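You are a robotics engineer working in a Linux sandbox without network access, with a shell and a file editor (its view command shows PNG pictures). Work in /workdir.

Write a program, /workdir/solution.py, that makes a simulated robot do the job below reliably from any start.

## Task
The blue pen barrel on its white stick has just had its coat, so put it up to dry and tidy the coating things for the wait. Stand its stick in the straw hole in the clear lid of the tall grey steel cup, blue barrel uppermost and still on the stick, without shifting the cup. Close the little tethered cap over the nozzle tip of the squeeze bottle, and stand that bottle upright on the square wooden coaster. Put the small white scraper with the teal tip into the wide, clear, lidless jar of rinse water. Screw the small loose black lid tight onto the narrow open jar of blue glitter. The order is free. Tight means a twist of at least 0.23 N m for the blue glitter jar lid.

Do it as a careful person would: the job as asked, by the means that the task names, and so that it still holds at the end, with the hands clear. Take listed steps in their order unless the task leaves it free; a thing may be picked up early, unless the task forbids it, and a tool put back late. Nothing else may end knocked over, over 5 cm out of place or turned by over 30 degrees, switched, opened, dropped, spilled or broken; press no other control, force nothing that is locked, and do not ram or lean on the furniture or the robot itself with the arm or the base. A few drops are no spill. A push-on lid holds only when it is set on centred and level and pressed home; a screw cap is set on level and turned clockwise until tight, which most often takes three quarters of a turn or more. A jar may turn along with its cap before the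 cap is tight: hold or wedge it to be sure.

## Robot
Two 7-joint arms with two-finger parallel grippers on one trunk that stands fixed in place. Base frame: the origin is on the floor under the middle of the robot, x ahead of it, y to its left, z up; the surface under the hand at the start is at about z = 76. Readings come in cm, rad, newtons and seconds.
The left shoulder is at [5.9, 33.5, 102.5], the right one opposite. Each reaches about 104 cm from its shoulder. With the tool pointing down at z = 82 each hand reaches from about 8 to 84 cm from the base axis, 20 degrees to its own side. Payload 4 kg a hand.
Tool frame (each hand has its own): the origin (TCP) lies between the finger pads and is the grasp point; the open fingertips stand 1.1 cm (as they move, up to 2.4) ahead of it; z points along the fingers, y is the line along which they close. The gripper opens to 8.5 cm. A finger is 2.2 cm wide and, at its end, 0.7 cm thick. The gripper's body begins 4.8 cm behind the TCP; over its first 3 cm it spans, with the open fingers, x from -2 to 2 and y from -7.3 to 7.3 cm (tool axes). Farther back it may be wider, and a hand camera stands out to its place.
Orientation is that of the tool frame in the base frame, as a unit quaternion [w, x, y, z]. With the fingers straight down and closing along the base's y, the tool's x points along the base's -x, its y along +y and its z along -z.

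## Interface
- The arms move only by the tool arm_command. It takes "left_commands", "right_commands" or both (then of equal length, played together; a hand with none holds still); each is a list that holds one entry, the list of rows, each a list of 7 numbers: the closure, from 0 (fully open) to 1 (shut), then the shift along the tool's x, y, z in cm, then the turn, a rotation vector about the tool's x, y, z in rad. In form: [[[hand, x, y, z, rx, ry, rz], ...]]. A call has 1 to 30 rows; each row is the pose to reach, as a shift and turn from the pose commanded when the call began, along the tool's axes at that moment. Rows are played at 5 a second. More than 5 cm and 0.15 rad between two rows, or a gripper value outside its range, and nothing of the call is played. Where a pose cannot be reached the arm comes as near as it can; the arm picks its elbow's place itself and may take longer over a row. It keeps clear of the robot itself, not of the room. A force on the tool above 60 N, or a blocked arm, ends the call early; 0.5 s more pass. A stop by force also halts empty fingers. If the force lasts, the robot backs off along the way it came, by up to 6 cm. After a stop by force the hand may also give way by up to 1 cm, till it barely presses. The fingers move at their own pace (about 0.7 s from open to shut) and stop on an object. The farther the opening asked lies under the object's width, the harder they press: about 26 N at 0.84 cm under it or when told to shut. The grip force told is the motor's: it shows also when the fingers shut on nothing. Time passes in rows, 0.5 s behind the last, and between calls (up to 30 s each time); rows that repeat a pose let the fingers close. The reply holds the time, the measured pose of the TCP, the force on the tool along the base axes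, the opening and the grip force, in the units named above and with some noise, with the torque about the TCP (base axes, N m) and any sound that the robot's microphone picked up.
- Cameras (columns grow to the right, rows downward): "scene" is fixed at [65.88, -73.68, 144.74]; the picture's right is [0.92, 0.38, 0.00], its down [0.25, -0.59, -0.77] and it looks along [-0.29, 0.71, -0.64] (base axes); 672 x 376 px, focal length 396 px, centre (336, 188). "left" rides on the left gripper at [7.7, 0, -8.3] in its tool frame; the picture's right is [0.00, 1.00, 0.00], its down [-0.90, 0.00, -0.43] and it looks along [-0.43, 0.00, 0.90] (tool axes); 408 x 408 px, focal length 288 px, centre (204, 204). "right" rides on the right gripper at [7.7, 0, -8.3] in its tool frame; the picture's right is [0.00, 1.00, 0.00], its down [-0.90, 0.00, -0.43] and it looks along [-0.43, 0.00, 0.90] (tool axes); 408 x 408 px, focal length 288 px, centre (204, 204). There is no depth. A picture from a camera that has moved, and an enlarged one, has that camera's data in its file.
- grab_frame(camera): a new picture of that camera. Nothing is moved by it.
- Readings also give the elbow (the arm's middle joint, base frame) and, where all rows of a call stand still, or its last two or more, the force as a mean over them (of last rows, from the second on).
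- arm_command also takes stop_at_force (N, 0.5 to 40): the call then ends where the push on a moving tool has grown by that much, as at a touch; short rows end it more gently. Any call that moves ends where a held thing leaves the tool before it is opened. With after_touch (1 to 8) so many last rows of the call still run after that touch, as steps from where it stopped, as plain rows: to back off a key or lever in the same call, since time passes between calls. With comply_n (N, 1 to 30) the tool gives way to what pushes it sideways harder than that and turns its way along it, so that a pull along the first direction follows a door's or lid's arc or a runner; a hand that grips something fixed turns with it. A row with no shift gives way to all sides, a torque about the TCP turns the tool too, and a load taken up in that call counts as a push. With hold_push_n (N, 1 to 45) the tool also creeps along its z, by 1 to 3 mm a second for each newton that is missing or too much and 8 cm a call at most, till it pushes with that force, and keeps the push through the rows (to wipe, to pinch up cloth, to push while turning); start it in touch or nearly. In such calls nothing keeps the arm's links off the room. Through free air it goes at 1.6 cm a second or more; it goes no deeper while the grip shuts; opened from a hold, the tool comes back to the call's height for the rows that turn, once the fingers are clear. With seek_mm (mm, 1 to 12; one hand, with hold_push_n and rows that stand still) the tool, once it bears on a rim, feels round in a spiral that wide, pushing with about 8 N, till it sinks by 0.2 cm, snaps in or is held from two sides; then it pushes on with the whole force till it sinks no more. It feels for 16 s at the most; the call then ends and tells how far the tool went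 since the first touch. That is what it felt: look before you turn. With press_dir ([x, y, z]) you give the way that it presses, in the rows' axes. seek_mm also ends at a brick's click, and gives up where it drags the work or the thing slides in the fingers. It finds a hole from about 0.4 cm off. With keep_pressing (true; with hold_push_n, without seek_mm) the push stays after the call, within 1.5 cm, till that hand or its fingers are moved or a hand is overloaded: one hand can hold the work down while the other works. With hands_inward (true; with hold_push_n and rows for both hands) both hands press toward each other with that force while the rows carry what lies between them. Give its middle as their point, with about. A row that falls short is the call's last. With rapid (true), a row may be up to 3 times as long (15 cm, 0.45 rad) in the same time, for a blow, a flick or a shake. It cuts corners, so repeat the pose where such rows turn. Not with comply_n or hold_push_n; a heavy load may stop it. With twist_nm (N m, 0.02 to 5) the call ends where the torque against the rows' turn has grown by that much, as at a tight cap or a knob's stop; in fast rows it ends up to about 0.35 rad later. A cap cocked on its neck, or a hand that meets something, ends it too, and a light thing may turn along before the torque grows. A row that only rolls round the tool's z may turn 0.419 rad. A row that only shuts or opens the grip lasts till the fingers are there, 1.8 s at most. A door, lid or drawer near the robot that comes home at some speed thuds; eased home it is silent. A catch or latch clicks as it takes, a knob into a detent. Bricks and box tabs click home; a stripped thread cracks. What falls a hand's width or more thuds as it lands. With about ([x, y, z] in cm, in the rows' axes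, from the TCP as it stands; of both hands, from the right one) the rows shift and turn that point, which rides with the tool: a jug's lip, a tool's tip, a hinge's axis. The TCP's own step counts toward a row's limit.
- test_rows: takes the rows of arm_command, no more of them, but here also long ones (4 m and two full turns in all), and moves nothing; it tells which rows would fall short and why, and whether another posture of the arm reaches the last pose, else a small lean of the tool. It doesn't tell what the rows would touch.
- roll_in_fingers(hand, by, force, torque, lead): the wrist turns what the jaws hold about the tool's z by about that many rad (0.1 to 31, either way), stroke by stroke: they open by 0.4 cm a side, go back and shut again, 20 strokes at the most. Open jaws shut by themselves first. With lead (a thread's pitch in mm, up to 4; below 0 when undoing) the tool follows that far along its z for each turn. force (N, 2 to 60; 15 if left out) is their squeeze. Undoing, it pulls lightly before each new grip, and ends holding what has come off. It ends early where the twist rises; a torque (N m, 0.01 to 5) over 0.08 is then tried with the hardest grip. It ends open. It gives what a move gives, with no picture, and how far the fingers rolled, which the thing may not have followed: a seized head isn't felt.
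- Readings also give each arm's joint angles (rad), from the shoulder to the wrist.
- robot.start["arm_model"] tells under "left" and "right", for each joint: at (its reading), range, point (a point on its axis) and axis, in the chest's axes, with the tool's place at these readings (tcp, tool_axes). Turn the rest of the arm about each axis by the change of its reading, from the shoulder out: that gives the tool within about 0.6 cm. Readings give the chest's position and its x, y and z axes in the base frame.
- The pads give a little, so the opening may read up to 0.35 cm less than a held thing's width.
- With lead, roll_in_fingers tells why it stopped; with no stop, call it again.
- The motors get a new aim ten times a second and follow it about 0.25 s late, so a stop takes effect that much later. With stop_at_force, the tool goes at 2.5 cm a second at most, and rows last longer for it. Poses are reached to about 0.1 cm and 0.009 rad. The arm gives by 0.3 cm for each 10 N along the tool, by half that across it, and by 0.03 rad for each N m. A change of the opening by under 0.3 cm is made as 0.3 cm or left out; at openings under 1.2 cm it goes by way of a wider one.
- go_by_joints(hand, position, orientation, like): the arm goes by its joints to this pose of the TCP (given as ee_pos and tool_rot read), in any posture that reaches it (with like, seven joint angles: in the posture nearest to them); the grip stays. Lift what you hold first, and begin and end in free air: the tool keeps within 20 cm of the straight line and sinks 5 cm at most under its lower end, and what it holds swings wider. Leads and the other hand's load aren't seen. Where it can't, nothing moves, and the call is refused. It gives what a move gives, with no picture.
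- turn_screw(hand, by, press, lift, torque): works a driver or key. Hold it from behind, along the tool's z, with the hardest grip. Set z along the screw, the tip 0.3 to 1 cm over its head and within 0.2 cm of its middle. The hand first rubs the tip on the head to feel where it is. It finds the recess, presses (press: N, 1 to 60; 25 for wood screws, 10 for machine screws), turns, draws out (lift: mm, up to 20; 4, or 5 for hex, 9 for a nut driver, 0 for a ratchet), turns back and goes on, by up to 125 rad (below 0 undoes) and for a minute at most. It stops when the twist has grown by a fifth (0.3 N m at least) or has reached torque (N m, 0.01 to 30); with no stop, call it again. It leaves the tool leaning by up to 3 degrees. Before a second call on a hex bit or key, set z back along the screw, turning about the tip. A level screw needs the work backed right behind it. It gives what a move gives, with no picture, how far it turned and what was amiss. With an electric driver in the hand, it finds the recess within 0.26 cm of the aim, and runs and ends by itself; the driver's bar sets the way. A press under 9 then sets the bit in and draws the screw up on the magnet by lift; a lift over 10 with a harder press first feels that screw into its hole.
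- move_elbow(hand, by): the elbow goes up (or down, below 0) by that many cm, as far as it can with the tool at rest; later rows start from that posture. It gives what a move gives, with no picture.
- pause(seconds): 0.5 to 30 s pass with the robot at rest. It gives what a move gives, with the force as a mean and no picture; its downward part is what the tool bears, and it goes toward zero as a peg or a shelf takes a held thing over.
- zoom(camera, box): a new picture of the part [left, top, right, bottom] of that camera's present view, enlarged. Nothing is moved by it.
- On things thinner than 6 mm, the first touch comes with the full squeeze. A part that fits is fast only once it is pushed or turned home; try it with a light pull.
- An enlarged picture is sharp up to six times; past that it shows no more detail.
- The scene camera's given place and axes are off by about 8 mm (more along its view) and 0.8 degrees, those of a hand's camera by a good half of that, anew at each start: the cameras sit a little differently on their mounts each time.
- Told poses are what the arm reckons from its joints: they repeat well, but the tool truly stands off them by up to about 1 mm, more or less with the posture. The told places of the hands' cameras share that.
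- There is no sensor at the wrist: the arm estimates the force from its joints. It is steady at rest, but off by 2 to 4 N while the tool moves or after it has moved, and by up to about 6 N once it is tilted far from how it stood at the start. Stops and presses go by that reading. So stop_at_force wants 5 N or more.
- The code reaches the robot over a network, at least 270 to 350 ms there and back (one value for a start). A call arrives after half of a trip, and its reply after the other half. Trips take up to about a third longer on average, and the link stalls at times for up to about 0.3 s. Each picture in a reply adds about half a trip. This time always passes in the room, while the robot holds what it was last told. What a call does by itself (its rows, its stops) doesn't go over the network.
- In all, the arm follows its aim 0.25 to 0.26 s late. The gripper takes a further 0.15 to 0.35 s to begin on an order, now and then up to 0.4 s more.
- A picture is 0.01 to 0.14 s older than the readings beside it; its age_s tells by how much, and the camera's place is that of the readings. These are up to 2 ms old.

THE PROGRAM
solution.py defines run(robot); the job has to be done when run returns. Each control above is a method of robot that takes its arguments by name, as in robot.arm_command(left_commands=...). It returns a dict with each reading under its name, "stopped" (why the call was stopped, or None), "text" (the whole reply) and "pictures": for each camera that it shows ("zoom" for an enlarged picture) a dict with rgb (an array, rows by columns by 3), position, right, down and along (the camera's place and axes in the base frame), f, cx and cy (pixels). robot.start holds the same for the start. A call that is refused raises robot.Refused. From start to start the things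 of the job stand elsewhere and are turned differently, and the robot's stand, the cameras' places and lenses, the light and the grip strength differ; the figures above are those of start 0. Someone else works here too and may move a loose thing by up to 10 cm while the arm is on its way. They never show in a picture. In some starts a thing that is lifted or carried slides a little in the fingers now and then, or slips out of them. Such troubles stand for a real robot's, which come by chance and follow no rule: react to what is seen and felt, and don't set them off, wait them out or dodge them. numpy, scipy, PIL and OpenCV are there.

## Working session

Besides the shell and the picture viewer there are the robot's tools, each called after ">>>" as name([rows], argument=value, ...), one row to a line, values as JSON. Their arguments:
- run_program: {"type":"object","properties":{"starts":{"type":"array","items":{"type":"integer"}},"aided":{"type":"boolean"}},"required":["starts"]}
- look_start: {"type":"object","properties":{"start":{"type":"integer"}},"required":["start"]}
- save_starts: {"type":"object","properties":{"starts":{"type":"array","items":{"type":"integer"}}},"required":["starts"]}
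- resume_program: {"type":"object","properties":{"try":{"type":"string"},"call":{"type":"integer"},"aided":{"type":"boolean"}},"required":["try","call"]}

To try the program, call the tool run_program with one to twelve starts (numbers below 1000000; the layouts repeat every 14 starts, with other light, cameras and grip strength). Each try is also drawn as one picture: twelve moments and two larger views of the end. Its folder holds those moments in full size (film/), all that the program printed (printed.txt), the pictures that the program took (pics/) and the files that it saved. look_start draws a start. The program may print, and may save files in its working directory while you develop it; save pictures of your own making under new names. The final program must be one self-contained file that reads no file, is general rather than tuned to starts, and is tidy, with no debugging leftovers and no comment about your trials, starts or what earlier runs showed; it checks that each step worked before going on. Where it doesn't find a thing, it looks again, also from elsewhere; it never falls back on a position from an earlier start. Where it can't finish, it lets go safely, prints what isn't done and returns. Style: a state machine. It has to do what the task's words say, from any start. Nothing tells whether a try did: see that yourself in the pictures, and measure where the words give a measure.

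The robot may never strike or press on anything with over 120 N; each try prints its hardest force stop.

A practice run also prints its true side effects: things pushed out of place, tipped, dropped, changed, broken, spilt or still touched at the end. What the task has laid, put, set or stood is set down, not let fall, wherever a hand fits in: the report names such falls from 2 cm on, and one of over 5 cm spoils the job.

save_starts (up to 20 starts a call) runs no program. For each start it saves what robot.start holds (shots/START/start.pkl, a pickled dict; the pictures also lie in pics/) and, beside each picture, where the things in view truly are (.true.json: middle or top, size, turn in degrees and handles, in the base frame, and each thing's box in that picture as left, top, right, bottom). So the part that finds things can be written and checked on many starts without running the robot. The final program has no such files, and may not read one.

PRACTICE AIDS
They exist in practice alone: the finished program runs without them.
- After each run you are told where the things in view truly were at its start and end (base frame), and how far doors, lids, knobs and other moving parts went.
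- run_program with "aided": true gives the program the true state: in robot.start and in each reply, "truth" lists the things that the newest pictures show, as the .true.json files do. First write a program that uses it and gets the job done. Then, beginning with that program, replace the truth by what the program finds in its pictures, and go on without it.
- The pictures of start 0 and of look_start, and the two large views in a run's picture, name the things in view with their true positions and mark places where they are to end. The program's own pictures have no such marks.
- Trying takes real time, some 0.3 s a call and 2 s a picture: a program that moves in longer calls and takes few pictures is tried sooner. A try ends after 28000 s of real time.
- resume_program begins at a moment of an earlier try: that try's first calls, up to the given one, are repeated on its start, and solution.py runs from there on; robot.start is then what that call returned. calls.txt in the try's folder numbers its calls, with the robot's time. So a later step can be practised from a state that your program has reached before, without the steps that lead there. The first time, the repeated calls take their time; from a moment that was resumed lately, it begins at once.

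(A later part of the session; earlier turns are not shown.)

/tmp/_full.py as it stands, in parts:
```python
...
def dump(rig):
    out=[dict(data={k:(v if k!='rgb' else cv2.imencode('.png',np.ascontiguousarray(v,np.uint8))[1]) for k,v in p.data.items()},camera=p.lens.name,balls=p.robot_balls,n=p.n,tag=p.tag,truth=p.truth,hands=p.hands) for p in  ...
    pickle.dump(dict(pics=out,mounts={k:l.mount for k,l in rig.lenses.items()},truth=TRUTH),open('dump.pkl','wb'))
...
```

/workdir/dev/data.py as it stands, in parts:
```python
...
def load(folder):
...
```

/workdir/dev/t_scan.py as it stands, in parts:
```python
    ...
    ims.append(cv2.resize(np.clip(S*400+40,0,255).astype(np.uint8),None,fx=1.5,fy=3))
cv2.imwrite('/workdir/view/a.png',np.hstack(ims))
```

```bash
cd /workdir && cat > tools/tr.sh <<'EOF'
#!/bin/bash
# compact trace: tr.sh folder [from-regex] [to-regex]
f=/workdir/runs/$1/trace.txt
sed -n "/${2:-.}/,/${3:-^END}/p" $f | grep -v '^\[.*\(grab_frame\|zoom\)' | grep -v 'Job.cho' | sed -e 's/ T=\[[^]]*\]//' -e 's/  */ /g' -e "s/{'stop_at_force': \([0-9.]*\)}/s\1/" -e 's/the force on the tool changed by as much as was asked/FORCE/' -e 's/ cpu=[0-9]*//' -e 's/ [0-9.]*s$//' -e 's/\[ /[/g' -e 's/ \]/]/g' | cut -c1-200
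EOF
chmod +x tools/tr.sh; tools/tr.sh 009_start0 'CloseGlitterJar.seat' | grep -v ' go_ '
```

```text
== CloseGlitterJar.seat
[67 t=177.6] arm l p=[38.03 14.7 87.07] F=[1.9 -0.6 1.] w=4.76 gf=25.7 s12 
 ~~ r jar lid:[38.0, 14.7, 85.4] y-93.0 t0
 fit black lid0 pics=[23, 24] 0.44 at [38.2 14.67 84.26] err=[0.2 -0.13]
[70 t=180.0] arm l p=[37.56 14.69 87.01] F=[1.1 -0.4 0.6] w=4.76 gf=25.9 s12 
 ~~ r jar lid:[37.7, 14.7, 85.3] y-93.0 t5
[71 t=184.8] arm l p=[37.58 14.62 85.29] F=[1. -0.1 1.5] w=4.76 gf=25.5 s5.5 ['stopped in row 19 (left hand): FORCE']
 ~~ r jar lid:[37.7, 14.7, 83.6] y-93.0 t5
== CloseGlitterJar.tighten
[72 t=201.1] rol l p=[37.43 14.3 85.57] F=[0.2 -1.4 0.5] w=7.04 gf=0.1 {'by': 6.0, 'force': 20, 'torque': 0.4, 'lead': 3.0} ['fingers rolled: 1.239', 'strokes: 3', 'stopped: the twist at the wrist ros
 ~~ r jar lid:[37.7, 14.7, 83.5] y171.0 t0
!! TROUBLE the lid stuck before it was home: the twist at the wrist rose to the torque asked for
== Job.recover
[73 t=203.5] arm l p=[37.43 14.32 85.57] F=[0.1 -0.6 0.9] w=8.52 gf=0.1 
[74 t=207.2] arm l p=[37.98 14.64 91.01] F=[0.5 1.1 0.5] w=8.52 gf=0.0 
[76 t=212.6] arm r p=[37.08 14.78 80.15] F=[-1. 1.5 3.6] w=6.08 gf=0.0 
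[77 t=215.7] arm r p=[35.12 15.06 90.7] F=[-0.3 1.2 2.3] w=6.04 gf=0.2 
== Job.survey
 fit phone stand0 pics=8 0.47 at [86.3 -14.71 76.]
 fit cup0 pics=8 0.64 at [43.03 -10.05 76.] err=[0.03 -0.05]
 fit water jar0 pics=8 0.65 at [29.47 30.98 76.] err=[-0.03 -0.02]
 fit glitter jar0 pics=8 0.37 UNSURE at [56.89 54.08 76.] err=[19.19 39.38]
 fit glitter jar1 pics=8 0.45 at [37.7 14.66 76.] err=[-0. -0.04]
 fit coaster0 pics=8 1.01 at [70.97 13.01 76.] err=[0.07 -0.09] da=179
 fit bottle0 pics=8 0.57 at [59.03 -5.43 76.] err=[0.03 -0.03]
 fit black lid0 pics=8 0.29 UNSURE at [68.78 53.43 76.] err=[31.08 38.73]
 fit scraper0 pics=8 0.45 UNSURE at [61.6 52.63 76.5] err=[31.53 21.18] da=45
 fit scraper1 pics=8 0.47 UNSURE at [58.42 52.7 76.5] err=[28.34 21.25] da=74
 fit pen0 pics=8 0.88 at [57.7 -26.39 76.68] err=[0.14 -0.12] da=-1
== CloseGlitterJar.find
 fit glitter jar1 pics=[33] 0.46 at [37.76 14.62 76.] err=[0.06 -0.08]
 fit black lid0 pics=[34, 35] 0.54 at [37.72 14.7 82.82] err=[0.02 0.]
== CloseGlitterJar.hold
[106 t=307.7] arm r p=[30.01 -49.98 112.01] F=[0.4 0.9 -0.1] w=6.48 gf=0.0 
 fit glitter jar1 pics=[36] 0.38 UNSURE at [37.94 14.67 76.] err=[0.24 -0.03]
== CloseGlitterJar.find
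 fit glitter jar1 pics=[37] 0.44 at [37.45 14.74 76.] err=[-0.25 0.04]
 fit black lid0 pics=[38, 39] 0.56 at [37.73 14.71 82.82] err=[0.03 0.01]
== CloseGlitterJar.hold
[121 t=352.9] arm r p=[30.03 -50. 112.] F=[2. 0.3 1.1] w=6.44 gf=0.0 
 fit glitter jar1 pics=[40] 0.52 at [37.93 14.68 76.] err=[0.23 -0.02]
[125 t=364.7] arm r p=[36.93 14.69 80.26] F=[-0.5 0.3 3.1] w=6.44 gf=0.0 s12 
 fit glitter jar1 pics=[41] 0.49 at [38.12 14.63 76.] err=[0.42 -0.07]
[127 t=367.5] arm r p=[36.93 14.67 80.25] F=[-0.4 0.2 3.] w=4.4 gf=0.1 
[128 t=369.4] arm r p=[36.93 14.66 80.26] F=[-0.4 0.3 3.1] w=3.96 gf=25.2 
== CloseGlitterJar.pick
[129 t=372.0] arm l p=[30.01 50. 112.] F=[-0.1 -0.2 0.2] w=7.04 gf=0.2 
 fit black lid0 pics=[42] 0.46 at [37.73 14.67 82.82] err=[0.03 -0.03]
[132 t=381.6] arm l p=[37.89 14.62 84.98] F=[1. -0.5 1.4] w=7.04 gf=0.0 s12 
 fit black lid0 pics=[43] 0.38 at [37.9 14.81 82.82] err=[0.2 0.11]
[134 t=384.8] arm l p=[37.91 14.62 84.98] F=[0.8 -0.3 1.2] w=5.12 gf=0.1 
[135 t=387.4] arm l p=[37.88 14.65 85.] F=[-0.1 1.1 1.5] w=4.76 gf=25.9 
== CloseGlitterJar.tighten
[136 t=431.7] rol l p=[37.78 14.87 85.04] F=[2.1 0. 0.7] w=4.76 gf=25.4 {'by': 6.0, 'force': 20, 'torque': 0.4, 'lead': 3.0} ['fingers rolled: 1.99', 'strokes: 6', 'stopped: the arm has no room for th
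!! TROUBLE the lid stuck before it was home: the arm has no room for the strokes
== Job.recover
[137 t=435.0] arm l p=[37.87 14.84 84.98] F=[4.8 -0.7 -2.] w=6.92 gf=0.1 
[138 t=440.0] arm l p=[37.93 14.62 91.02] F=[0. 0.4 0.] w=7.0 gf=0.0 
[140 t=449.9] arm r p=[36.93 14.67 80.24] F=[0.3 1.3 2.5] w=6.16 gf=0.0 
[141 t=453.1] arm r p=[35.12 14.63 90.9] F=[1.3 0. 2.5] w=6.16 gf=0.2 
== Job.survey
 fit phone stand0 pics=8 0.46 at [86.18 -14.76 76.]
 fit cup0 pics=8 0.59 at [42.98 -10.02 76.] err=[-0.02 -0.02]
 fit water jar0 pics=8 0.69 at [29.51 31.02 76.] err=[0.01 0.02]
 fit glitter jar0 pics=8 0.37 UNSURE at [37.52 14.59 76.] err=[-0.18 -0.11]
 fit glitter jar1 pics=8 0.47 at [37.66 14.59 76.] err=[-0.04 -0.11]
 fit coaster0 pics=8 1.15 at [70.96 12.99 76.] err=[0.06 -0.11] da=-90
 fit bottle0 pics=8 0.55 at [59. -5.4 76.] err=[-0. 0.]
 fit black lid0 pics=8 0.40 at [72.46 30.18 76.] err=[34.76 15.48]
 fit scraper0 pics=8 0.52 UNSURE at [67.29 -18.62 76.5] err=[37.21 -50.07] da=-76
 fit scraper1 pics=8 0.54 UNSURE at [67.03 -18.77 76.5] err=[36.95 -50.22] da=-74
 fit pen0 pics=8 0.89 at [57.49 -26.35 76.68] err=[-0.07 -0.07] da=1
== CloseGlitterJar.find
 fit glitter jar1 pics=[52] 0.48 at [37.68 14.59 76.] err=[-0.02 -0.11]
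 fit black lid0 pics=[53, 54] 0.42 at [37.61 14.64 82.82] err=[-0.09 -0.06]
== CloseGlitterJar.hold
```

```bash
cd /workdir && tools/tr.sh 009_start5 'CloseGlitterJar.seat' | grep -v ' go_ ' | grep -v 'pics=8' | head -150
```

```text
(no output)
```

```bash
cd /workdir && tools/tr.sh 009_start5 'RinseScraper.find' | grep -v ' go_ ' | grep -v 'pics=8' | head -60; cat runs/009_start5/printed.txt
```

```text
== RinseScraper.find
 fit scraper0 pics=[11] 1.32 at [42.73 10.21 76.5] err=[0.04 0.02] da=0
== RinseScraper.pick
[24 t=56.5] arm l p=[35.31 14.97 99.59] F=[1.8 1.8 1.4] w=4.44 gf=0.1 
 fit scraper0 pics=[12] 1.35 at [42.77 10.23 76.5] err=[0.08 0.04] da=0
[27 t=69.3] arm l p=[42.14 6.4 78.71] F=[1.8 0.4 0.8] w=4.44 gf=0.0 s12 
 fit scraper0 pics=[13] 1.30 at [42.8 10.24 76.5] err=[0.11 0.04] da=0
[29 t=71.8] arm l p=[42.17 6.35 78.78] F=[1.8 0.2 0.9] w=2.52 gf=0.0 
[30 t=73.7] arm l p=[42.17 6.34 78.78] F=[1.8 0.2 0.8] w=2.2 gf=30.8 
[31 t=75.7] arm l p=[42.19 6.35 87.8] F=[0.5 2.6 -1.] w=2.2 gf=31.1 
 ~~ e scraper:[42.2, 10.3, 85.5] y77.0 t0
== RinseScraper.carry
 ~~ e scraper:[31.1, 42.5, 95.7] y-6.0 t68
 ~~ e scraper:[28.7, 42.5, 93.8] y-76.0 t78
== RinseScraper.aim
 fit water jar0 pics=[14] 0.65 at [27.87 42.37 76.] err=[-0.33 0.17]
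 fit scraper0 pics=[14, 15] 1.17 at [28.05 42.3 93.65] err=[-0.17 -0.08] da=15
== RinseScraper.sink
[39 t=100.9] arm l p=[28.63 41.16 87.69] F=[-1.7 1.9 2.2] w=2.2 gf=31.5 s12 
 ~~ e scraper:[28.5, 42.6, 83.4] y-76.0 t78
[40 t=104.3] arm l p=[28.63 41.16 86.19] F=[-0.7 2.3 3.1] w=2.2 gf=30.6 s5.5 ['stopped in row 11 (left hand): FORCE']
 ~~ e scraper:[28.5, 42.6, 81.9] y-74.0 t77
[41 t=107.0] arm l p=[28.63 41.15 86.18] F=[-0.7 2.5 1.9] w=3.48 gf=0.0 
 ~~ e scraper:[28.4, 42.7, 81.4] y-42.0 t59
[42 t=110.6] arm l p=[30.53 37.85 97.91] F=[-0.9 1.4 0.3] w=3.48 gf=0.0 
== RinseScraper.check
== CloseGlitterJar.find
 fit glitter jar0 pics=[17] 0.96 at [30.14 -6.15 76.] err=[-0.06 0.05]
 fit black lid0 pics=[18] 0.74 at [43.98 20.04 76.] err=[-0.02 0.04]
== CloseGlitterJar.hold
[53 t=136.8] arm r p=[29.96 -50. 112.] F=[-0.4 -1.1 -1.] w=6.44 gf=0.1 
 fit glitter jar0 pics=[19] 0.63 at [30.08 -6.16 76.] err=[-0.12 0.04]
[57 t=149.0] arm r p=[29.48 -5.92 79.45] F=[0.6 -2.5 -1.9] w=6.44 gf=0.1 s12 
 fit glitter jar0 pics=[20] 0.39 UNSURE at [30.02 -6.15 76.] err=[-0.18 0.05]
[59 t=152.8] arm r p=[27.97 -5.48 90.8] F=[0.6 -2.6 -1.7] w=6.44 gf=0.0 
== CloseGlitterJar.find
 fit glitter jar0 pics=[21] 0.96 at [30.13 -6.13 76.] err=[-0.07 0.07]
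 fit black lid0 pics=[22] 0.74 at [43.9 19.99 76.] err=[-0.1 -0.01]
== CloseGlitterJar.hold
[66 t=169.3] arm r p=[29.98 -49.97 111.99] F=[0.6 -0.9 -1.6] w=6.44 gf=0.0 
 fit glitter jar0 pics=[23] 0.63 at [30.03 -6.11 76.] err=[-0.17 0.09]
[70 t=181.2] arm r p=[29.26 -5.83 79.49] F=[0.9 -2.6 -2.3] w=6.4 gf=0.0 s12 
 fit glitter jar0 pics=[24] 0.43 UNSURE at [30.05 -6.14 76.] err=[-0.15 0.06]
[72 t=185.0] arm r p=[27.95 -5.39 90.81] F=[0.7 -2.2 -2.1] w=6.44 gf=0.1 
== CloseGlitterJar.find
 fit glitter jar0 pics=[25] 0.96 at [30.1 -6.13 76.] err=[-0.1 0.07]
 fit black lid0 pics=[26] 0.73 at [43.96 20.05 76.] err=[-0.04 0.05]
== CloseGlitterJar.hold
[79 t=201.2] arm r p=[30. -50.03 111.99] F=[0.3 -1.6 0.] w=6.44 gf=0.2 
 fit glitter jar0 pics=[27] 0.63 at [30.06 -6.13 76.] err=[-0.14 0.07]
[83 t=213.1] arm r p=[29.3 -5.91 79.46] F=[0.3 -2.8 -1.8] w=6.44 gf=0.1 s12 
 fit glitter jar0 pics=[28] 0.37 UNSURE at [30.05 -6.15 76.] err=[-0.15 0.05]
[85 t=216.8] arm r p=[27.95 -5.33 90.9] F=[0.7 -2.7 -3.] w=6.44 gf=0.0 
== CloseGlitterJar.find
 fit glitter jar0 pics=[29] 0.96 at [30.11 -6.1 76.] err=[-0.09 0.1]
 fit black lid0 pics=[30] 0.74 at [43.94 19.99 76.] err=[-0.06 -0.01]
== CloseGlitterJar.hold
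[92 t=232.6] arm r p=[29.97 -50. 111.99] F=[1.2 -1.8 -1.1] w=6.44 gf=0.0 
 fit glitter jar0 pics=[31] 0.62 at [30.12 -6.16 76.] err=[-0.08 0.04]
[96 t=244.4] arm r p=[29.39 -5.9 79.43] F=[-1.2 -2.9 -2.9] w=6.44 gf=0.2 s12 
Trouble in 'find' (screw the black lid tight onto the glitter jar): no headway in state 'find'
Trouble in 'find' (screw the black lid tight onto the glitter jar): no headway in state 'find'
```

```bash
cd /workdir && tools/tr.sh 009_start2 'CloseGlitterJar.seat' | grep -v ' go_ ' | grep -v 'pics=8' | head -190
```

```text
== CloseGlitterJar.seat
[71 t=182.8] arm l p=[46.13 10.81 87.18] F=[-1. 0.9 0.9] w=4.77 gf=26.9 s12 
 ~~ r jar lid:[46.2, 10.8, 85.4] y-93.0 t0
 fit black lid0 pics=[23, 24] 0.45 at [46.29 10.84 84.39] err=[0.09 0.04]
[74 t=185.5] arm l p=[45.65 10.71 87.] F=[-1.7 0.1 -0.2] w=4.77 gf=26.6 s12 
 ~~ r jar lid:[46.0, 10.7, 85.3] y-93.0 t8
[75 t=190.0] arm l p=[45.59 10.72 85.4] F=[-0.2 0.4 2.2] w=4.77 gf=27.2 s5.5 ['stopped in row 18 (left hand): FORCE']
 ~~ r jar lid:[45.9, 10.8, 83.7] y-93.0 t8
== CloseGlitterJar.tighten
[76 t=224.5] rol l p=[44.78 9.39 88.86] F=[-1.7 -0.7 2.] w=8.51 gf=0.0 {'by': 6.0, 'force': 20, 'torque': 0.4, 'lead': 3.0} ['stopped: FORCE', 'fingers rolled: 1.693', 'strokes: 2']
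 ~~ itter jar:[46.2, 11.4, 79.9] y141.0 t4
 ~~ r jar lid:[46.3, 11.7, 83.5] y148.0 t4
!! TROUBLE the lid stuck before it was home: FORCE; the commanded pose is now the measured one
== Job.recover
[77 t=226.5] arm l p=[44.79 9.44 88.86] F=[-2. -0.6 1.5] w=8.51 gf=0.1 
[78 t=231.4] arm l p=[46.16 10.91 90.93] F=[-1.3 1. -0.2] w=8.51 gf=0.1 
[80 t=237.0] arm r p=[45.22 11.84 80.44] F=[-0.4 -3.6 0.9] w=6.08 gf=0.0 
 ~~ itter jar:[46.1, 11.3, 79.7] y142.0 t0
 ~~ r jar lid:[46.1, 11.3, 83.4] y149.0 t0
[81 t=240.1] arm r p=[43.43 11.74 90.91] F=[0.6 -3.4 0.4] w=6.08 gf=0.1 
== Job.survey
== CloseGlitterJar.find
 fit glitter jar1 pics=[33] 0.38 UNSURE at [46.13 11.36 76.] err=[0.03 0.06]
 fit glitter jar1 pics=[33, 34] 0.42 at [46.07 11.28 76.] err=[-0.03 -0.02]
 fit black lid0 pics=[35, 36] 0.62 at [46.07 11.35 82.82] err=[-0.03 0.05]
== CloseGlitterJar.hold
[113 t=340.4] arm r p=[30.02 -49.98 112.01] F=[1.7 -1.5 2.3] w=6.4 gf=0.0 
 fit glitter jar1 pics=[37] 0.44 at [46.08 11.22 76.] err=[-0.02 -0.08]
[117 t=354.8] arm r p=[45.35 11.71 80.03] F=[1.1 -2.9 2.9] w=6.4 gf=0.0 s12 
 fit glitter jar1 pics=[38] 0.35 UNSURE at [46.16 11.15 76.] err=[0.06 -0.15]
[119 t=358.4] arm r p=[43.61 12.58 90.82] F=[-0.5 -4.4 0.9] w=6.4 gf=0.0 
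== CloseGlitterJar.find
 fit glitter jar1 pics=[39] 0.39 UNSURE at [46.12 11.32 76.] err=[0.02 0.02]
 fit glitter jar1 pics=[39, 40] 0.43 at [46.1 11.28 76.] err=[0. -0.02]
 fit black lid0 pics=[41, 42] 0.59 at [46.09 11.36 82.82] err=[-0.01 0.06]
== CloseGlitterJar.hold
[131 t=394.9] arm l p=[35.7 7.9 93.92] F=[-1. 0.1 0.] w=6.43 gf=0.2 
 fit glitter jar1 pics=[43] 0.58 at [46.2 11.41 76.] err=[0.1 0.11]
[134 t=404.0] arm l p=[45.39 10.86 80.24] F=[-0.9 -0.9 2.5] w=6.43 gf=0.0 s12 
 fit glitter jar1 pics=[44] 0.49 at [46.25 11.55 76.] err=[0.15 0.25]
[136 t=407.4] arm l p=[45.38 10.85 80.27] F=[-0.9 -0.9 2.5] w=4.45 gf=0.0 
[137 t=409.4] arm l p=[45.38 10.84 80.27] F=[-1.3 -1.1 2.5] w=3.87 gf=26.5 
== CloseGlitterJar.pick
[138 t=411.6] arm r p=[30.02 -49.98 111.99] F=[1.8 -2. 2.5] w=7.01 gf=0.1 
 fit black lid0 pics=[45] 0.55 at [46.02 11.24 82.82] err=[0.02 -0.16]
[142 t=423.1] arm r p=[46.07 11.44 84.96] F=[0.1 -2.6 0.8] w=7.01 gf=0.1 s12 
[144 t=426.3] arm r p=[46.07 11.42 84.95] F=[0.1 -2.6 0.8] w=5.09 gf=0.1 
[145 t=428.4] arm r p=[46.08 11.41 84.97] F=[0.3 -2.8 1.4] w=4.74 gf=26.2 
== CloseGlitterJar.tighten
[146 t=462.1] rol r p=[46. 11.86 85.28] F=[1.4 -1.9 1.1] w=4.64 gf=26.9 {'by': 6.0, 'force': 20, 'torque': 0.4, 'lead': 3.0} ['fingers rolled: 2.025', 'strokes: 4', 'stopped: the arm has no room for t
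!! TROUBLE the lid stuck before it was home: the arm has no room for the strokes
== Job.recover
[147 t=465.0] arm r p=[45.97 11.86 85.27] F=[0.5 -2.7 2.6] w=6.88 gf=0.1 
[148 t=470.2] arm r p=[46.13 11.29 90.94] F=[0.8 -2.3 0.6] w=6.88 gf=0.1 
[151 t=479.6] arm l p=[45.38 10.88 80.29] F=[0.5 0.5 2.6] w=6.08 gf=0.0 
[152 t=482.9] arm l p=[43.99 9.62 90.87] F=[-1.5 -0.7 1.8] w=6.08 gf=0.0 
== Job.survey
== CloseGlitterJar.find
 fit glitter jar1 pics=[55] 0.40 at [45.89 11.46 76.] err=[-0.11 0.06]
 fit black lid0 pics=[56, 57] 0.52 at [45.93 11.44 82.82] err=[-0.07 0.04]
== CloseGlitterJar.hold
[180 t=620.2] arm l p=[35.56 8.1 93.88] F=[0.7 0.2 -0.5] w=6.46 gf=0.1 
 fit glitter jar1 pics=[58] 0.64 at [46.06 11.43 76.] err=[0.06 0.03]
[183 t=629.5] arm l p=[45.29 10.87 80.29] F=[-0.9 -1.1 2.1] w=6.46 gf=0.1 s12 
 fit glitter jar1 pics=[59] 0.59 at [46.08 11.47 76.] err=[0.08 0.07]
[185 t=632.4] arm l p=[45.28 10.85 80.32] F=[-1. -1. 2.1] w=4.42 gf=0.1 
[186 t=634.4] arm l p=[45.27 10.85 80.32] F=[-1.1 -0.8 2.] w=3.84 gf=26.4 
== CloseGlitterJar.pick
[187 t=636.2] arm r p=[30. -50.03 112.03] F=[0. -3.7 -0.6] w=6.88 gf=0.1 
 fit black lid0 pics=[60] 0.51 at [46.08 11.3 82.82] err=[0.08 -0.1]
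[191 t=646.9] arm r p=[46.15 11.31 84.94] F=[0.8 -2. 2.2] w=6.88 gf=0.1 s12 
 fit black lid0 pics=[61] 0.47 at [46.09 11.35 82.82] err=[0.09 -0.05]
[193 t=649.9] arm r p=[46.15 11.33 84.99] F=[0.9 -1.9 2.2] w=5.09 gf=0.1 
[194 t=652.0] arm r p=[46.07 11.39 85.05] F=[-2.1 -1.5 4.3] w=4.74 gf=26.7 
== CloseGlitterJar.tighten
[195 t=670.2] rol r p=[45.79 12.29 85.31] F=[-0.1 -2.1 0.2] w=7.04 gf=0.0 {'by': 6.0, 'force': 20, 'torque': 0.4, 'lead': 3.0} ['fingers rolled: 2.496', 'strokes: 3', 'stopped: the twist at the wrist 
 ~~ r jar lid:[46.0, 11.5, 83.1] y-118.0 t1
== CloseGlitterJar.release
[196 t=671.5] arm r p=[45.79 12.29 85.3] F=[-0.1 -2.1 0.2] w=7.04 gf=0.1 
[197 t=677.1] arm r p=[46.19 11.34 90.93] F=[-0.7 -1.8 0.4] w=7.04 gf=0.1 
[200 t=686.1] arm l p=[45.25 10.86 80.32] F=[-1.5 -0.7 0.7] w=6.27 gf=0.1 
[201 t=689.3] arm l p=[43.84 9.63 90.9] F=[-1.3 0.4 -0.3] w=6.27 gf=0.1 
== CloseGlitterJar.check
 fit glitter jar0 pics=[62] 0.32 UNSURE at [46.36 11.2 76.] err=[0.46 -0.2]
 fit glitter jar1 pics=[62] 0.53 at [45.92 11.43 76.] err=[0.02 0.03]
== CapBottle.find
 fit bottle0 pics=[63] 0.43 at [65.38 -2.44 76.] err=[0.08 -0.04]
== CapBottle.check
 fit nozzle0 pics=[64, 65, 66] 0.36 at [65.34 -2.48 76.] err=[0.04 -0.08]
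 fit tipcap0 pics=[64, 65, 66] 0.35 at [64.86 -1.78 93.3] open=72 true=72.0
== CapBottle.sweep
[214 t=731.9] arm r p=[45.86 -1.64 101.03] F=[0.8 -3.7 1.] w=0.0 gf=21.7 
 fit bottle0 pics=[67] 0.39 at [65.37 -2.49 76.] err=[0.07 -0.09]
[219 t=744.5] arm r p=[61.63 1.97 93.59] F=[-0.9 -2.1 2.4] w=0.0 gf=21.5 s12 
[220 t=751.1] arm r p=[63.71 -0.89 96.44] F=[-1.1 -0.8 0.5] w=0.0 gf=18.1 s12 
 ~~ e tip cap:[65.2, -2.2, 95.4] now=-0.0
[221 t=754.0] arm r p=[62.83 0.3 103.43] F=[0.3 -1.5 -0.7] w=0.0 gf=21.5 
[222 t=756.4] arm r p=[62.8 0.3 103.37] F=[0.3 -1.6 -0.7] w=8.51 gf=0.1 
== CapBottle.check
 fit nozzle0 pics=[68, 69, 70] 0.28 at [65.37 -2.45 76.] err=[0.07 -0.05]
 fit tipcap0 pics=[68, 69, 70] 0.31 at [64.86 -1.78 93.3] open=0 true=-0.0
== ShelveBottle.find
 fit coaster0 pics=[71] 1.15 at [69.38 15.76 76.] err=[-0.02 -0.24] da=91
 fit bottle0 pics=[72] 0.50 at [65.44 -2.44 76.] err=[0.14 -0.04]
== ShelveBottle.pick
[235 t=793.0] arm r p=[45.28 -5.19 102.34] F=[0.4 -3.3 0.5] w=8.51 gf=0.2 
 fit bottle0 pics=[73] 0.51 at [65.3 -2.46 76.] err=[-0. -0.06]
[239 t=805.0] arm r p=[65.18 -2.37 87.11] F=[0.7 -4.4 1.8] w=8.51 gf=0.0 s12 
 fit bottle0 pics=[74] 0.36 at [65.47 -2.42 76.] err=[0.17 -0.02]
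[241 t=808.3] arm r p=[65.17 -2.33 87.17] F=[0.7 -4.4 1.7] w=6.43 gf=0.0 
[242 t=810.2] arm r p=[65.17 -2.27 87.23] F=[0.1 -3.6 5.1] w=5.95 gf=26.2 
[243 t=812.4] arm r p=[65.17 -2.35 89.56] F=[0. -4.1 -3.1] w=5.95 gf=26.5 
 ~~ e tip cap:[65.1, -2.2, 97.8] now=-0.0
 ~~ ze bottle:[65.3, -2.5, 86.6] y-43.0 t0
== ShelveBottle.carry
[244 t=819.5] arm r p=[68.17 11.65 89.61] F=[0.8 -3.9 -2.4] w=5.95 gf=25.8 s12 
 ~~ e tip cap:[68.1, 11.7, 97.8] now=-0.0
 ~~ ze bottle:[68.4, 11.6, 86.7] y-12.0 t0
[245 t=822.4] arm r p=[69.09 15.77 89.53] F=[-0.3 -3.5 -2.4] w=5.95 gf=25.9 s12 
 ~~ e tip cap:[69.0, 15.8, 97.8] now=-0.0
 ~~ ze bottle:[69.3, 15.7, 86.6] y-3.0 t0
== ShelveBottle.aim
 fit coaster0 pics=[75] 0.81 at [69.36 15.87 76.] err=[-0.04 -0.13] da=90
 fit bottle0 pics=[75, 76] 0.29 UNSURE at [67.75 15.89 78.67] err=[-1.55 0.19]
== ShelveBottle.set_down
[249 t=829.3] arm r p=[69.69 15.91 89.56] F=[-0.5 -4.9 -1.4] w=5.95 gf=25.9 s12 
 ~~ ze bottle:[70.1, 15.8, 86.6] y-3.0 t5
[250 t=833.8] arm r p=[69.75 15.82 88.16] F=[1.5 -2.3 0.] w=5.95 gf=25.7 s5.5 ['stopped in row 18 (right hand): FORCE']
 ~~ e tip cap:[68.9, 15.9, 96.3] now=-0.0
 ~~ ze bottle:[70.2, 15.8, 85.2] y-3.0 t5
[251 t=836.7] arm r p=[69.72 15.85 88.15] F=[1.1 -2.3 -0.4] w=8.51 gf=0.0 
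 ~~ e tip cap:[70.5, 15.8, 96.2] now=-0.0
 ~~ ze bottle:[70.9, 15.7, 85.0] y-3.0 t0
[252 t=839.7] arm r p=[61.27 16.63 92.36] F=[-0.1 -4. 0.] w=8.51 gf=0.1 
== ShelveBottle.check
 fit coaster0 pics=[77] 0.72 at [69.4 16.01 76.] err=[-0. 0.01] da=91
 fit bottle0 pics=[77] 0.58 at [70.96 15.73 76.8] err=[0.06 0.03]
== StandPen.find
 fit pen0 pics=[78] 1.22 at [62.79 -21.38 76.68] err=[0.24 -0.1] da=-1
== StandPen.pick
[259 t=857.9] arm r p=[50.12 -24.07 97.86] F=[-0.2 -4.1 -0.1] w=3.01 gf=0.1 
 fit pen0 pics=[79] 1.23 at [62.46 -21.57 76.68] err=[-0.09 -0.29] da=-0
[262 t=869.9] arm r p=[62.79 -21.33 78.82] F=[0.2 -1.2 3.3] w=3.01 gf=0.0 s12 
 fit pen0 pics=[80] 1.20 at [62.27 -21.66 76.68] err=[-0.29 -0.39] da=-0
[264 t=872.8] arm r p=[62.79 -21.33 78.83] F=[0.2 -1.2 3.3] w=1.02 gf=0.0 
[265 t=879.6] arm r p=[62.79 -21.33 78.83] F=[0.2 -1.1 3.3] w=0.67 gf=9.7 
[266 t=882.5] arm r p=[62.75 -21.36 91.82] F=[1.1 -1.4 0.8] w=0.67 gf=9.3 
 ~~ pen stick:[60.0, -23.3, 89.7] y127.0 t90
== StandPen.carry
 ~~ pen stick:[55.9, -16.2, 111.0] y-179.0 t32
 ~~ pen stick:[48.0, -5.0, 107.8] y-171.0 t0
== StandPen.aim
!! TROUBLE no clear way for the left arm
== Job.recover
 ~~ pen stick:[45.4, -11.6, 110.1] y-175.0 t13
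 ~~ pen stick:[60.0, -23.4, 89.6] y127.0 t90
[275 t=921.0] arm r p=[62.8 -21.43 79.96] F=[1.8 -1.6 3.4] w=0.67 gf=9.9 s5.5 
 ~~ pen stick:[60.1, -23.4, 77.8] y127.0 t90
[276 t=922.6] arm r p=[62.82 -21.41 78.83] F=[1.1 -0.7 2.7] w=0.67 gf=9.7 s5.5 
 ~~ pen stick:[60.1, -23.4, 76.7] y127.0 t90
[277 t=925.1] arm r p=[62.8 -21.41 78.81] F=[0.7 -2.4 1.8] w=2.91 gf=0.1 
[278 t=928.3] arm r p=[64.1 -20.43 89.6] F=[-1.5 -2.8 1.3] w=2.91 gf=0.0 
== Job.survey
== StandPen.find
 fit pen0 pics=[90] 1.21 at [62.95 -21.48 76.68] err=[0.26 0.04] da=-0
== StandPen.pick
[301 t=990.5] arm r p=[50.33 -24.14 97.88] F=[-0.2 -3.2 1.] w=2.91 gf=0.1 
 fit pen0 pics=[91] 1.23 at [62.54 -21.74 76.68] err=[-0.14 -0.22] da=-0
[304 t=1002.6] arm r p=[62.92 -21.53 78.73] F=[-0.3 -2.1 2.6] w=2.91 gf=0.1 s12 
 fit pen0 pics=[92] 1.21 at [62.15 -21.99 76.68] err=[-0.54 -0.47] da=-0
[306 t=1005.4] arm r p=[62.96 -21.48 78.8] F=[0.6 -0.5 2.] w=1.02 gf=0.1 
[307 t=1012.2] arm r p=[62.95 -21.49 78.77] F=[0.6 -0.4 2.1] w=0.67 gf=9.6 
[308 t=1015.0] arm r p=[62.9 -21.48 91.83] F=[0.6 -1.6 -0.6] w=0.67 gf=9.2 
 ~~ pen stick:[60.1, -23.5, 89.7] y126.0 t90
== StandPen.carry
 ~~ pen stick:[55.9, -16.3, 111.0] y-179.0 t32
 ~~ pen stick:[48.1, -5.0, 107.8] y-170.0 t0
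== StandPen.aim
!! TROUBLE no clear way for the left arm
== Job.recover
 ~~ pen stick:[45.5, -11.7, 110.0] y-174.0 t14
 ~~ pen stick:[60.1, -23.4, 89.7] y126.0 t90
[316 t=1052.1] arm r p=[62.89 -21.46 79.92] F=[0.4 -2.1 1.2] w=0.67 gf=9.2 s5.5 
 ~~ pen stick:[60.1, -23.5, 77.8] y126.0 t90
[317 t=1053.9] arm r p=[62.87 -21.47 78.77] F=[1.9 -4. 1.7] w=0.67 gf=9.3 s5.5 
 ~~ pen stick:[60.1, -23.5, 76.7] y126.0 t90
[318 t=1056.3] arm r p=[62.86 -21.44 78.75] F=[2. -3.8 1.2] w=2.85 gf=0.2 
[319 t=1059.6] arm r p=[64.09 -20.56 89.57] F=[0.2 -1.7 0.3] w=2.85 gf=0.1 
== Job.survey
== StandPen.find
```

```bash
cd /workdir && grep -v grab runs/008_start8/trace.txt | sed -e 's/  */ /g' | cut -c1-190 | tail -42; python3 - <<'EOF'
import pickle
s=pickle.load(open('/workdir/shots/0/start.pkl','rb'))
print(s['arm_model']['left']['range'], s['arm_model']['right']['range'])
EOF
grep -n 'roll' runs/009_start2/calls.txt | cut -c1-300
```

```text
[17 t=82.1] arm l p=[35.51 0.43 86.24] F=[0.4 1.2 0.4] T=[-0.23 0.16 0.08] w=4.77 gf=43.9 r jar lid:[35.5, 0.5, 84.5] y-79.0 t1
[18 t=85.8] arm l p=[35.5 0.39 85.18] F=[0.6 0.8 1.1] T=[-0.15 0.08 0.06] w=4.77 gf=43.6 {'stop_at_force': 5} ['stopped in row 14 (left hand): the force on the tool changed by as much as was
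[19 t=91.8] rol l p=[35.5 0.41 85.15] F=[ 0.5 1.8 -0.2] T=[-0.31 0.17 0.1 ] w=7.03 gf=0.1 {'by': 0.6, 'force': 20, 'torque': 0.33, 'lead': 3.0} ['fingers rolled: 0.593', 'strokes: 1'] r jar 
yaw -34.25547726669272
[20 t=106.9] rol l p=[35.56 0.45 85.1 ] F=[ 0.3 1.1 -0.2] T=[-0.14 0.17 -0.04] w=7.03 gf=0.1 {'by': 1.4, 'force': 20, 'torque': 0.33, 'lead': 3.0} ['fingers rolled: 1.396', 'strokes: 2'] r j
yaw -54.366024238591656
[21 t=130.7] rol l p=[35.62 0.46 84.98] F=[-0.5 0.6 -0.4] T=[-0.12 -0.01 0.17] w=7.03 gf=0.1 {'by': 2.0, 'force': 20, 'torque': 0.33, 'lead': 3.0} ['fingers rolled: 2.007', 'strokes: 3'] r j
yaw -47.32518152568555
[22 t=132.9] arm l p=[35.6 0.43 85.03] F=[0.2 2.6 0.7] T=[-0.44 0.11 0.03] w=7.03 gf=0.1 r jar lid:[35.5, 0.4, 83.2] y53.0 t1
[23 t=135.5] arm l p=[35.56 0.44 84.94] F=[0.2 0.8 0.5] T=[-0.11 0.12 -0.01] w=4.64 gf=43.7 r jar lid:[35.5, 0.4, 83.2] y53.0 t1
[24 t=137.2] arm l p=[35.56 0.44 84.94] F=[ 0.5 0.9 -0.6] T=[-0.1 0.15 0.05] w=4.64 gf=43.7 r jar lid:[35.5, 0.4, 83.2] y48.0 t1
yaw -4.920821667138126 105.0 [-0.23 0.22 -0.21]
[25 t=138.8] arm l p=[35.57 0.44 84.93] F=[0. 1.7 0.1] T=[-0.45 0.24 0.08] w=4.64 gf=43.8 r jar lid:[35.5, 0.4, 83.2] y44.0 t1
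yaw -9.32851895760565 105.0 [-0.2 0.23 -0.24]
[26 t=140.5] arm l p=[35.55 0.44 84.93] F=[ 0. 0.7 -0.1] T=[-0.1 0.09 0.05] w=4.64 gf=43.5 r jar lid:[35.5, 0.4, 83.2] y39.0 t1
yaw -14.174696756664394 105.0 [-0.22 0.21 -0.24]
[27 t=142.1] arm l p=[35.56 0.43 84.93] F=[-0.5 0.5 -0.3] T=[-0.18 0.02 0.03] w=4.64 gf=43.9 r jar lid:[35.5, 0.4, 83.2] y35.0 t1
yaw -18.31359387910126 105.0 [-0.24 0.18 -0.23]
[28 t=143.8] arm l p=[35.57 0.45 84.92] F=[ 0.2 -0.5 -0.3] T=[-0.31 0.19 0.2 ] w=4.64 gf=43.5 r jar lid:[35.5, 0.5, 83.2] y31.0 t1
yaw -22.90223065589525 105.0 [-0.24 0.18 -0.19]
[29 t=145.5] arm l p=[35.57 0.46 84.93] F=[-0.5 -1.5 -0.2] T=[-0.2 0.09 0.34] w=4.64 gf=43.8 r jar lid:[35.5, 0.5, 83.2] y26.0 t1
yaw -27.255667638169314 105.0 [-0.38 0.05 -0.2 ]
[30 t=147.9] arm l p=[35.56 0.43 84.95] F=[0.1 0.4 0.2] T=[-0.28 0.14 0.47] w=4.64 gf=43.7 r jar lid:[35.5, 0.4, 83.2] y22.0 t1
yaw -31.611001159949314 104.0 [-0.43 0.01 -0.27]
[31 t=149.5] arm l p=[35.58 0.44 84.97] F=[-0.4 1. -0.1] T=[-0.41 -0.03 0.49] w=4.64 gf=43.9 r jar lid:[35.5, 0.4, 83.2] y17.0 t1
yaw -36.206174782824704 104.0 [-0.4 0.01 -0.32]
[32 t=151.2] arm l p=[35.57 0.43 84.97] F=[0. 0.4 0.3] T=[-0.33 0.17 0.42] w=4.64 gf=43.4 r jar lid:[35.5, 0.4, 83.2] y13.0 t1
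yaw -40.82627610983803 104.0 [-0.3 0.02 -0.31]
[33 t=152.8] arm l p=[35.59 0.41 84.97] F=[-1.3 -1.1 0.1] T=[-0.42 0.11 0.81] w=4.64 gf=43.5 r jar lid:[35.5, 0.4, 83.2] y10.0 t1
yaw -44.52116457363283 104.0 [-0.45 -0.22 -0.77]
[34 t=154.5] arm l p=[35.59 0.42 84.97] F=[-1.4 -2. -0.1] T=[-0.33 0.1 0.95] w=4.6 gf=42.4 r jar lid:[35.4, 0.5, 83.2] y6.0 t1
yaw -49.30642394551353 100.0 [-0.52 -0.11 -0.78]
[35 t=156.2] arm l p=[35.49 0.42 84.96] F=[-2.6 -0.2 -0.1] T=[-0.42 0.18 0.83] w=4.6 gf=42.5 r jar lid:[35.3, 0.5, 83.2] y1.0 t1
yaw -54.004706305958095 95.0 [-0.32 -0.11 -0.5 ]
[36 t=157.8] arm l p=[35.45 0.46 84.97] F=[-3.1 -1.5 -0.7] T=[-0.28 0.3 0.77] w=4.6 gf=42.6 r jar lid:[35.3, 0.5, 83.2] y-3.0 t1
yaw -58.64644807325633 91.0 [-0.19 -0.1 -0.36]
[37 t=159.5] arm l p=[35.44 0.46 84.96] F=[-2.6 -1.1 0.4] T=[-0.2 0.33 0.69] w=4.6 gf=42.9 r jar lid:[35.3, 0.5, 83.2] y-8.0 t1
yaw -63.5770619350346 86.0 [-0.32 -0.03 -0.37]
[38 t=161.2] arm l p=[35.42 0.42 84.97] F=[-3.2 -1.3 -0.1] T=[-0.29 0.25 1.02] w=4.6 gf=42.7 r jar lid:[35.3, 0.5, 83.2] y-12.0 t1
yaw -67.34619558995551 82.0 [-0.26 -0.2 -0.78]
[39 t=162.8] arm l p=[35.42 0.38 84.98] F=[-3.6 -1.8 -0.7] T=[-0.24 0.2 1.32] w=4.6 gf=42.5 r jar lid:[35.3, 0.5, 83.2] y-15.0 t1
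yaw -71.4101490814427 79.0 [-0.36 -0.21 -1.01]
[[-3.05433, 3.05433], [-2.19911, 2.19911], [-3.05433, 3.05433], [0.03491, 2.53073], [-3.05433, 3.05433], [-2.04204, 2.04204], [-3.05433, 3.05433]] [[-3.05433, 3.05433], [-2.19911, 2.19911], [-3.05433, 3.05433], [0.03491, 2.53073], [-3.05433, 3.05433], [-2.04204, 2.04204], [-3.05433, 3.05433]]
76:76 224.5 s roll_in_fingers
146:146 462.1 s roll_in_fingers
195:195 670.2 s roll_in_fingers
```

```bash
cd /workdir && ls runs/009_start2/pics | head -8; cat > tools/pics.py <<'EOF'
"""pics.py folder out cols scale idx..."""
import sys,pickle,cv2,numpy as np
d=pickle.load(open(f'/workdir/runs/{sys.argv[1]}/dump.pkl','rb'))
cols=int(sys.argv[3]); sc=float(sys.argv[4]); ims=[]
for i in sys.argv[5:]:
    p=d['pics'][int(i)]; im=cv2.imdecode(p['data']['rgb'],cv2.IMREAD_COLOR)[:,:,::-1]
    im=cv2.resize(im,(int(408*sc),int(408*sc)),interpolation=cv2.INTER_AREA if sc*408<im.shape[0] else cv2.INTER_CUBIC)
    cv2.putText(im,f"{i} {p['tag']}",(4,14),0,.45,(0,255,255),1); ims.append(im)
while len(ims)%cols: ims.append(0*ims[0])
cv2.imwrite('/workdir/view/'+sys.argv[2],np.vstack([np.hstack(ims[i:i+cols]) for i in range(0,len(ims),cols)]))
EOF
python3 tools/pics.py 009_start2 a.png 4 1.0 20 22 23 24 14 15 75 76
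```

```text
000_left.json
000_left.png
000_right.json
000_right.png
000_scene.json
000_scene.png
005_left.json
005_left.png
```

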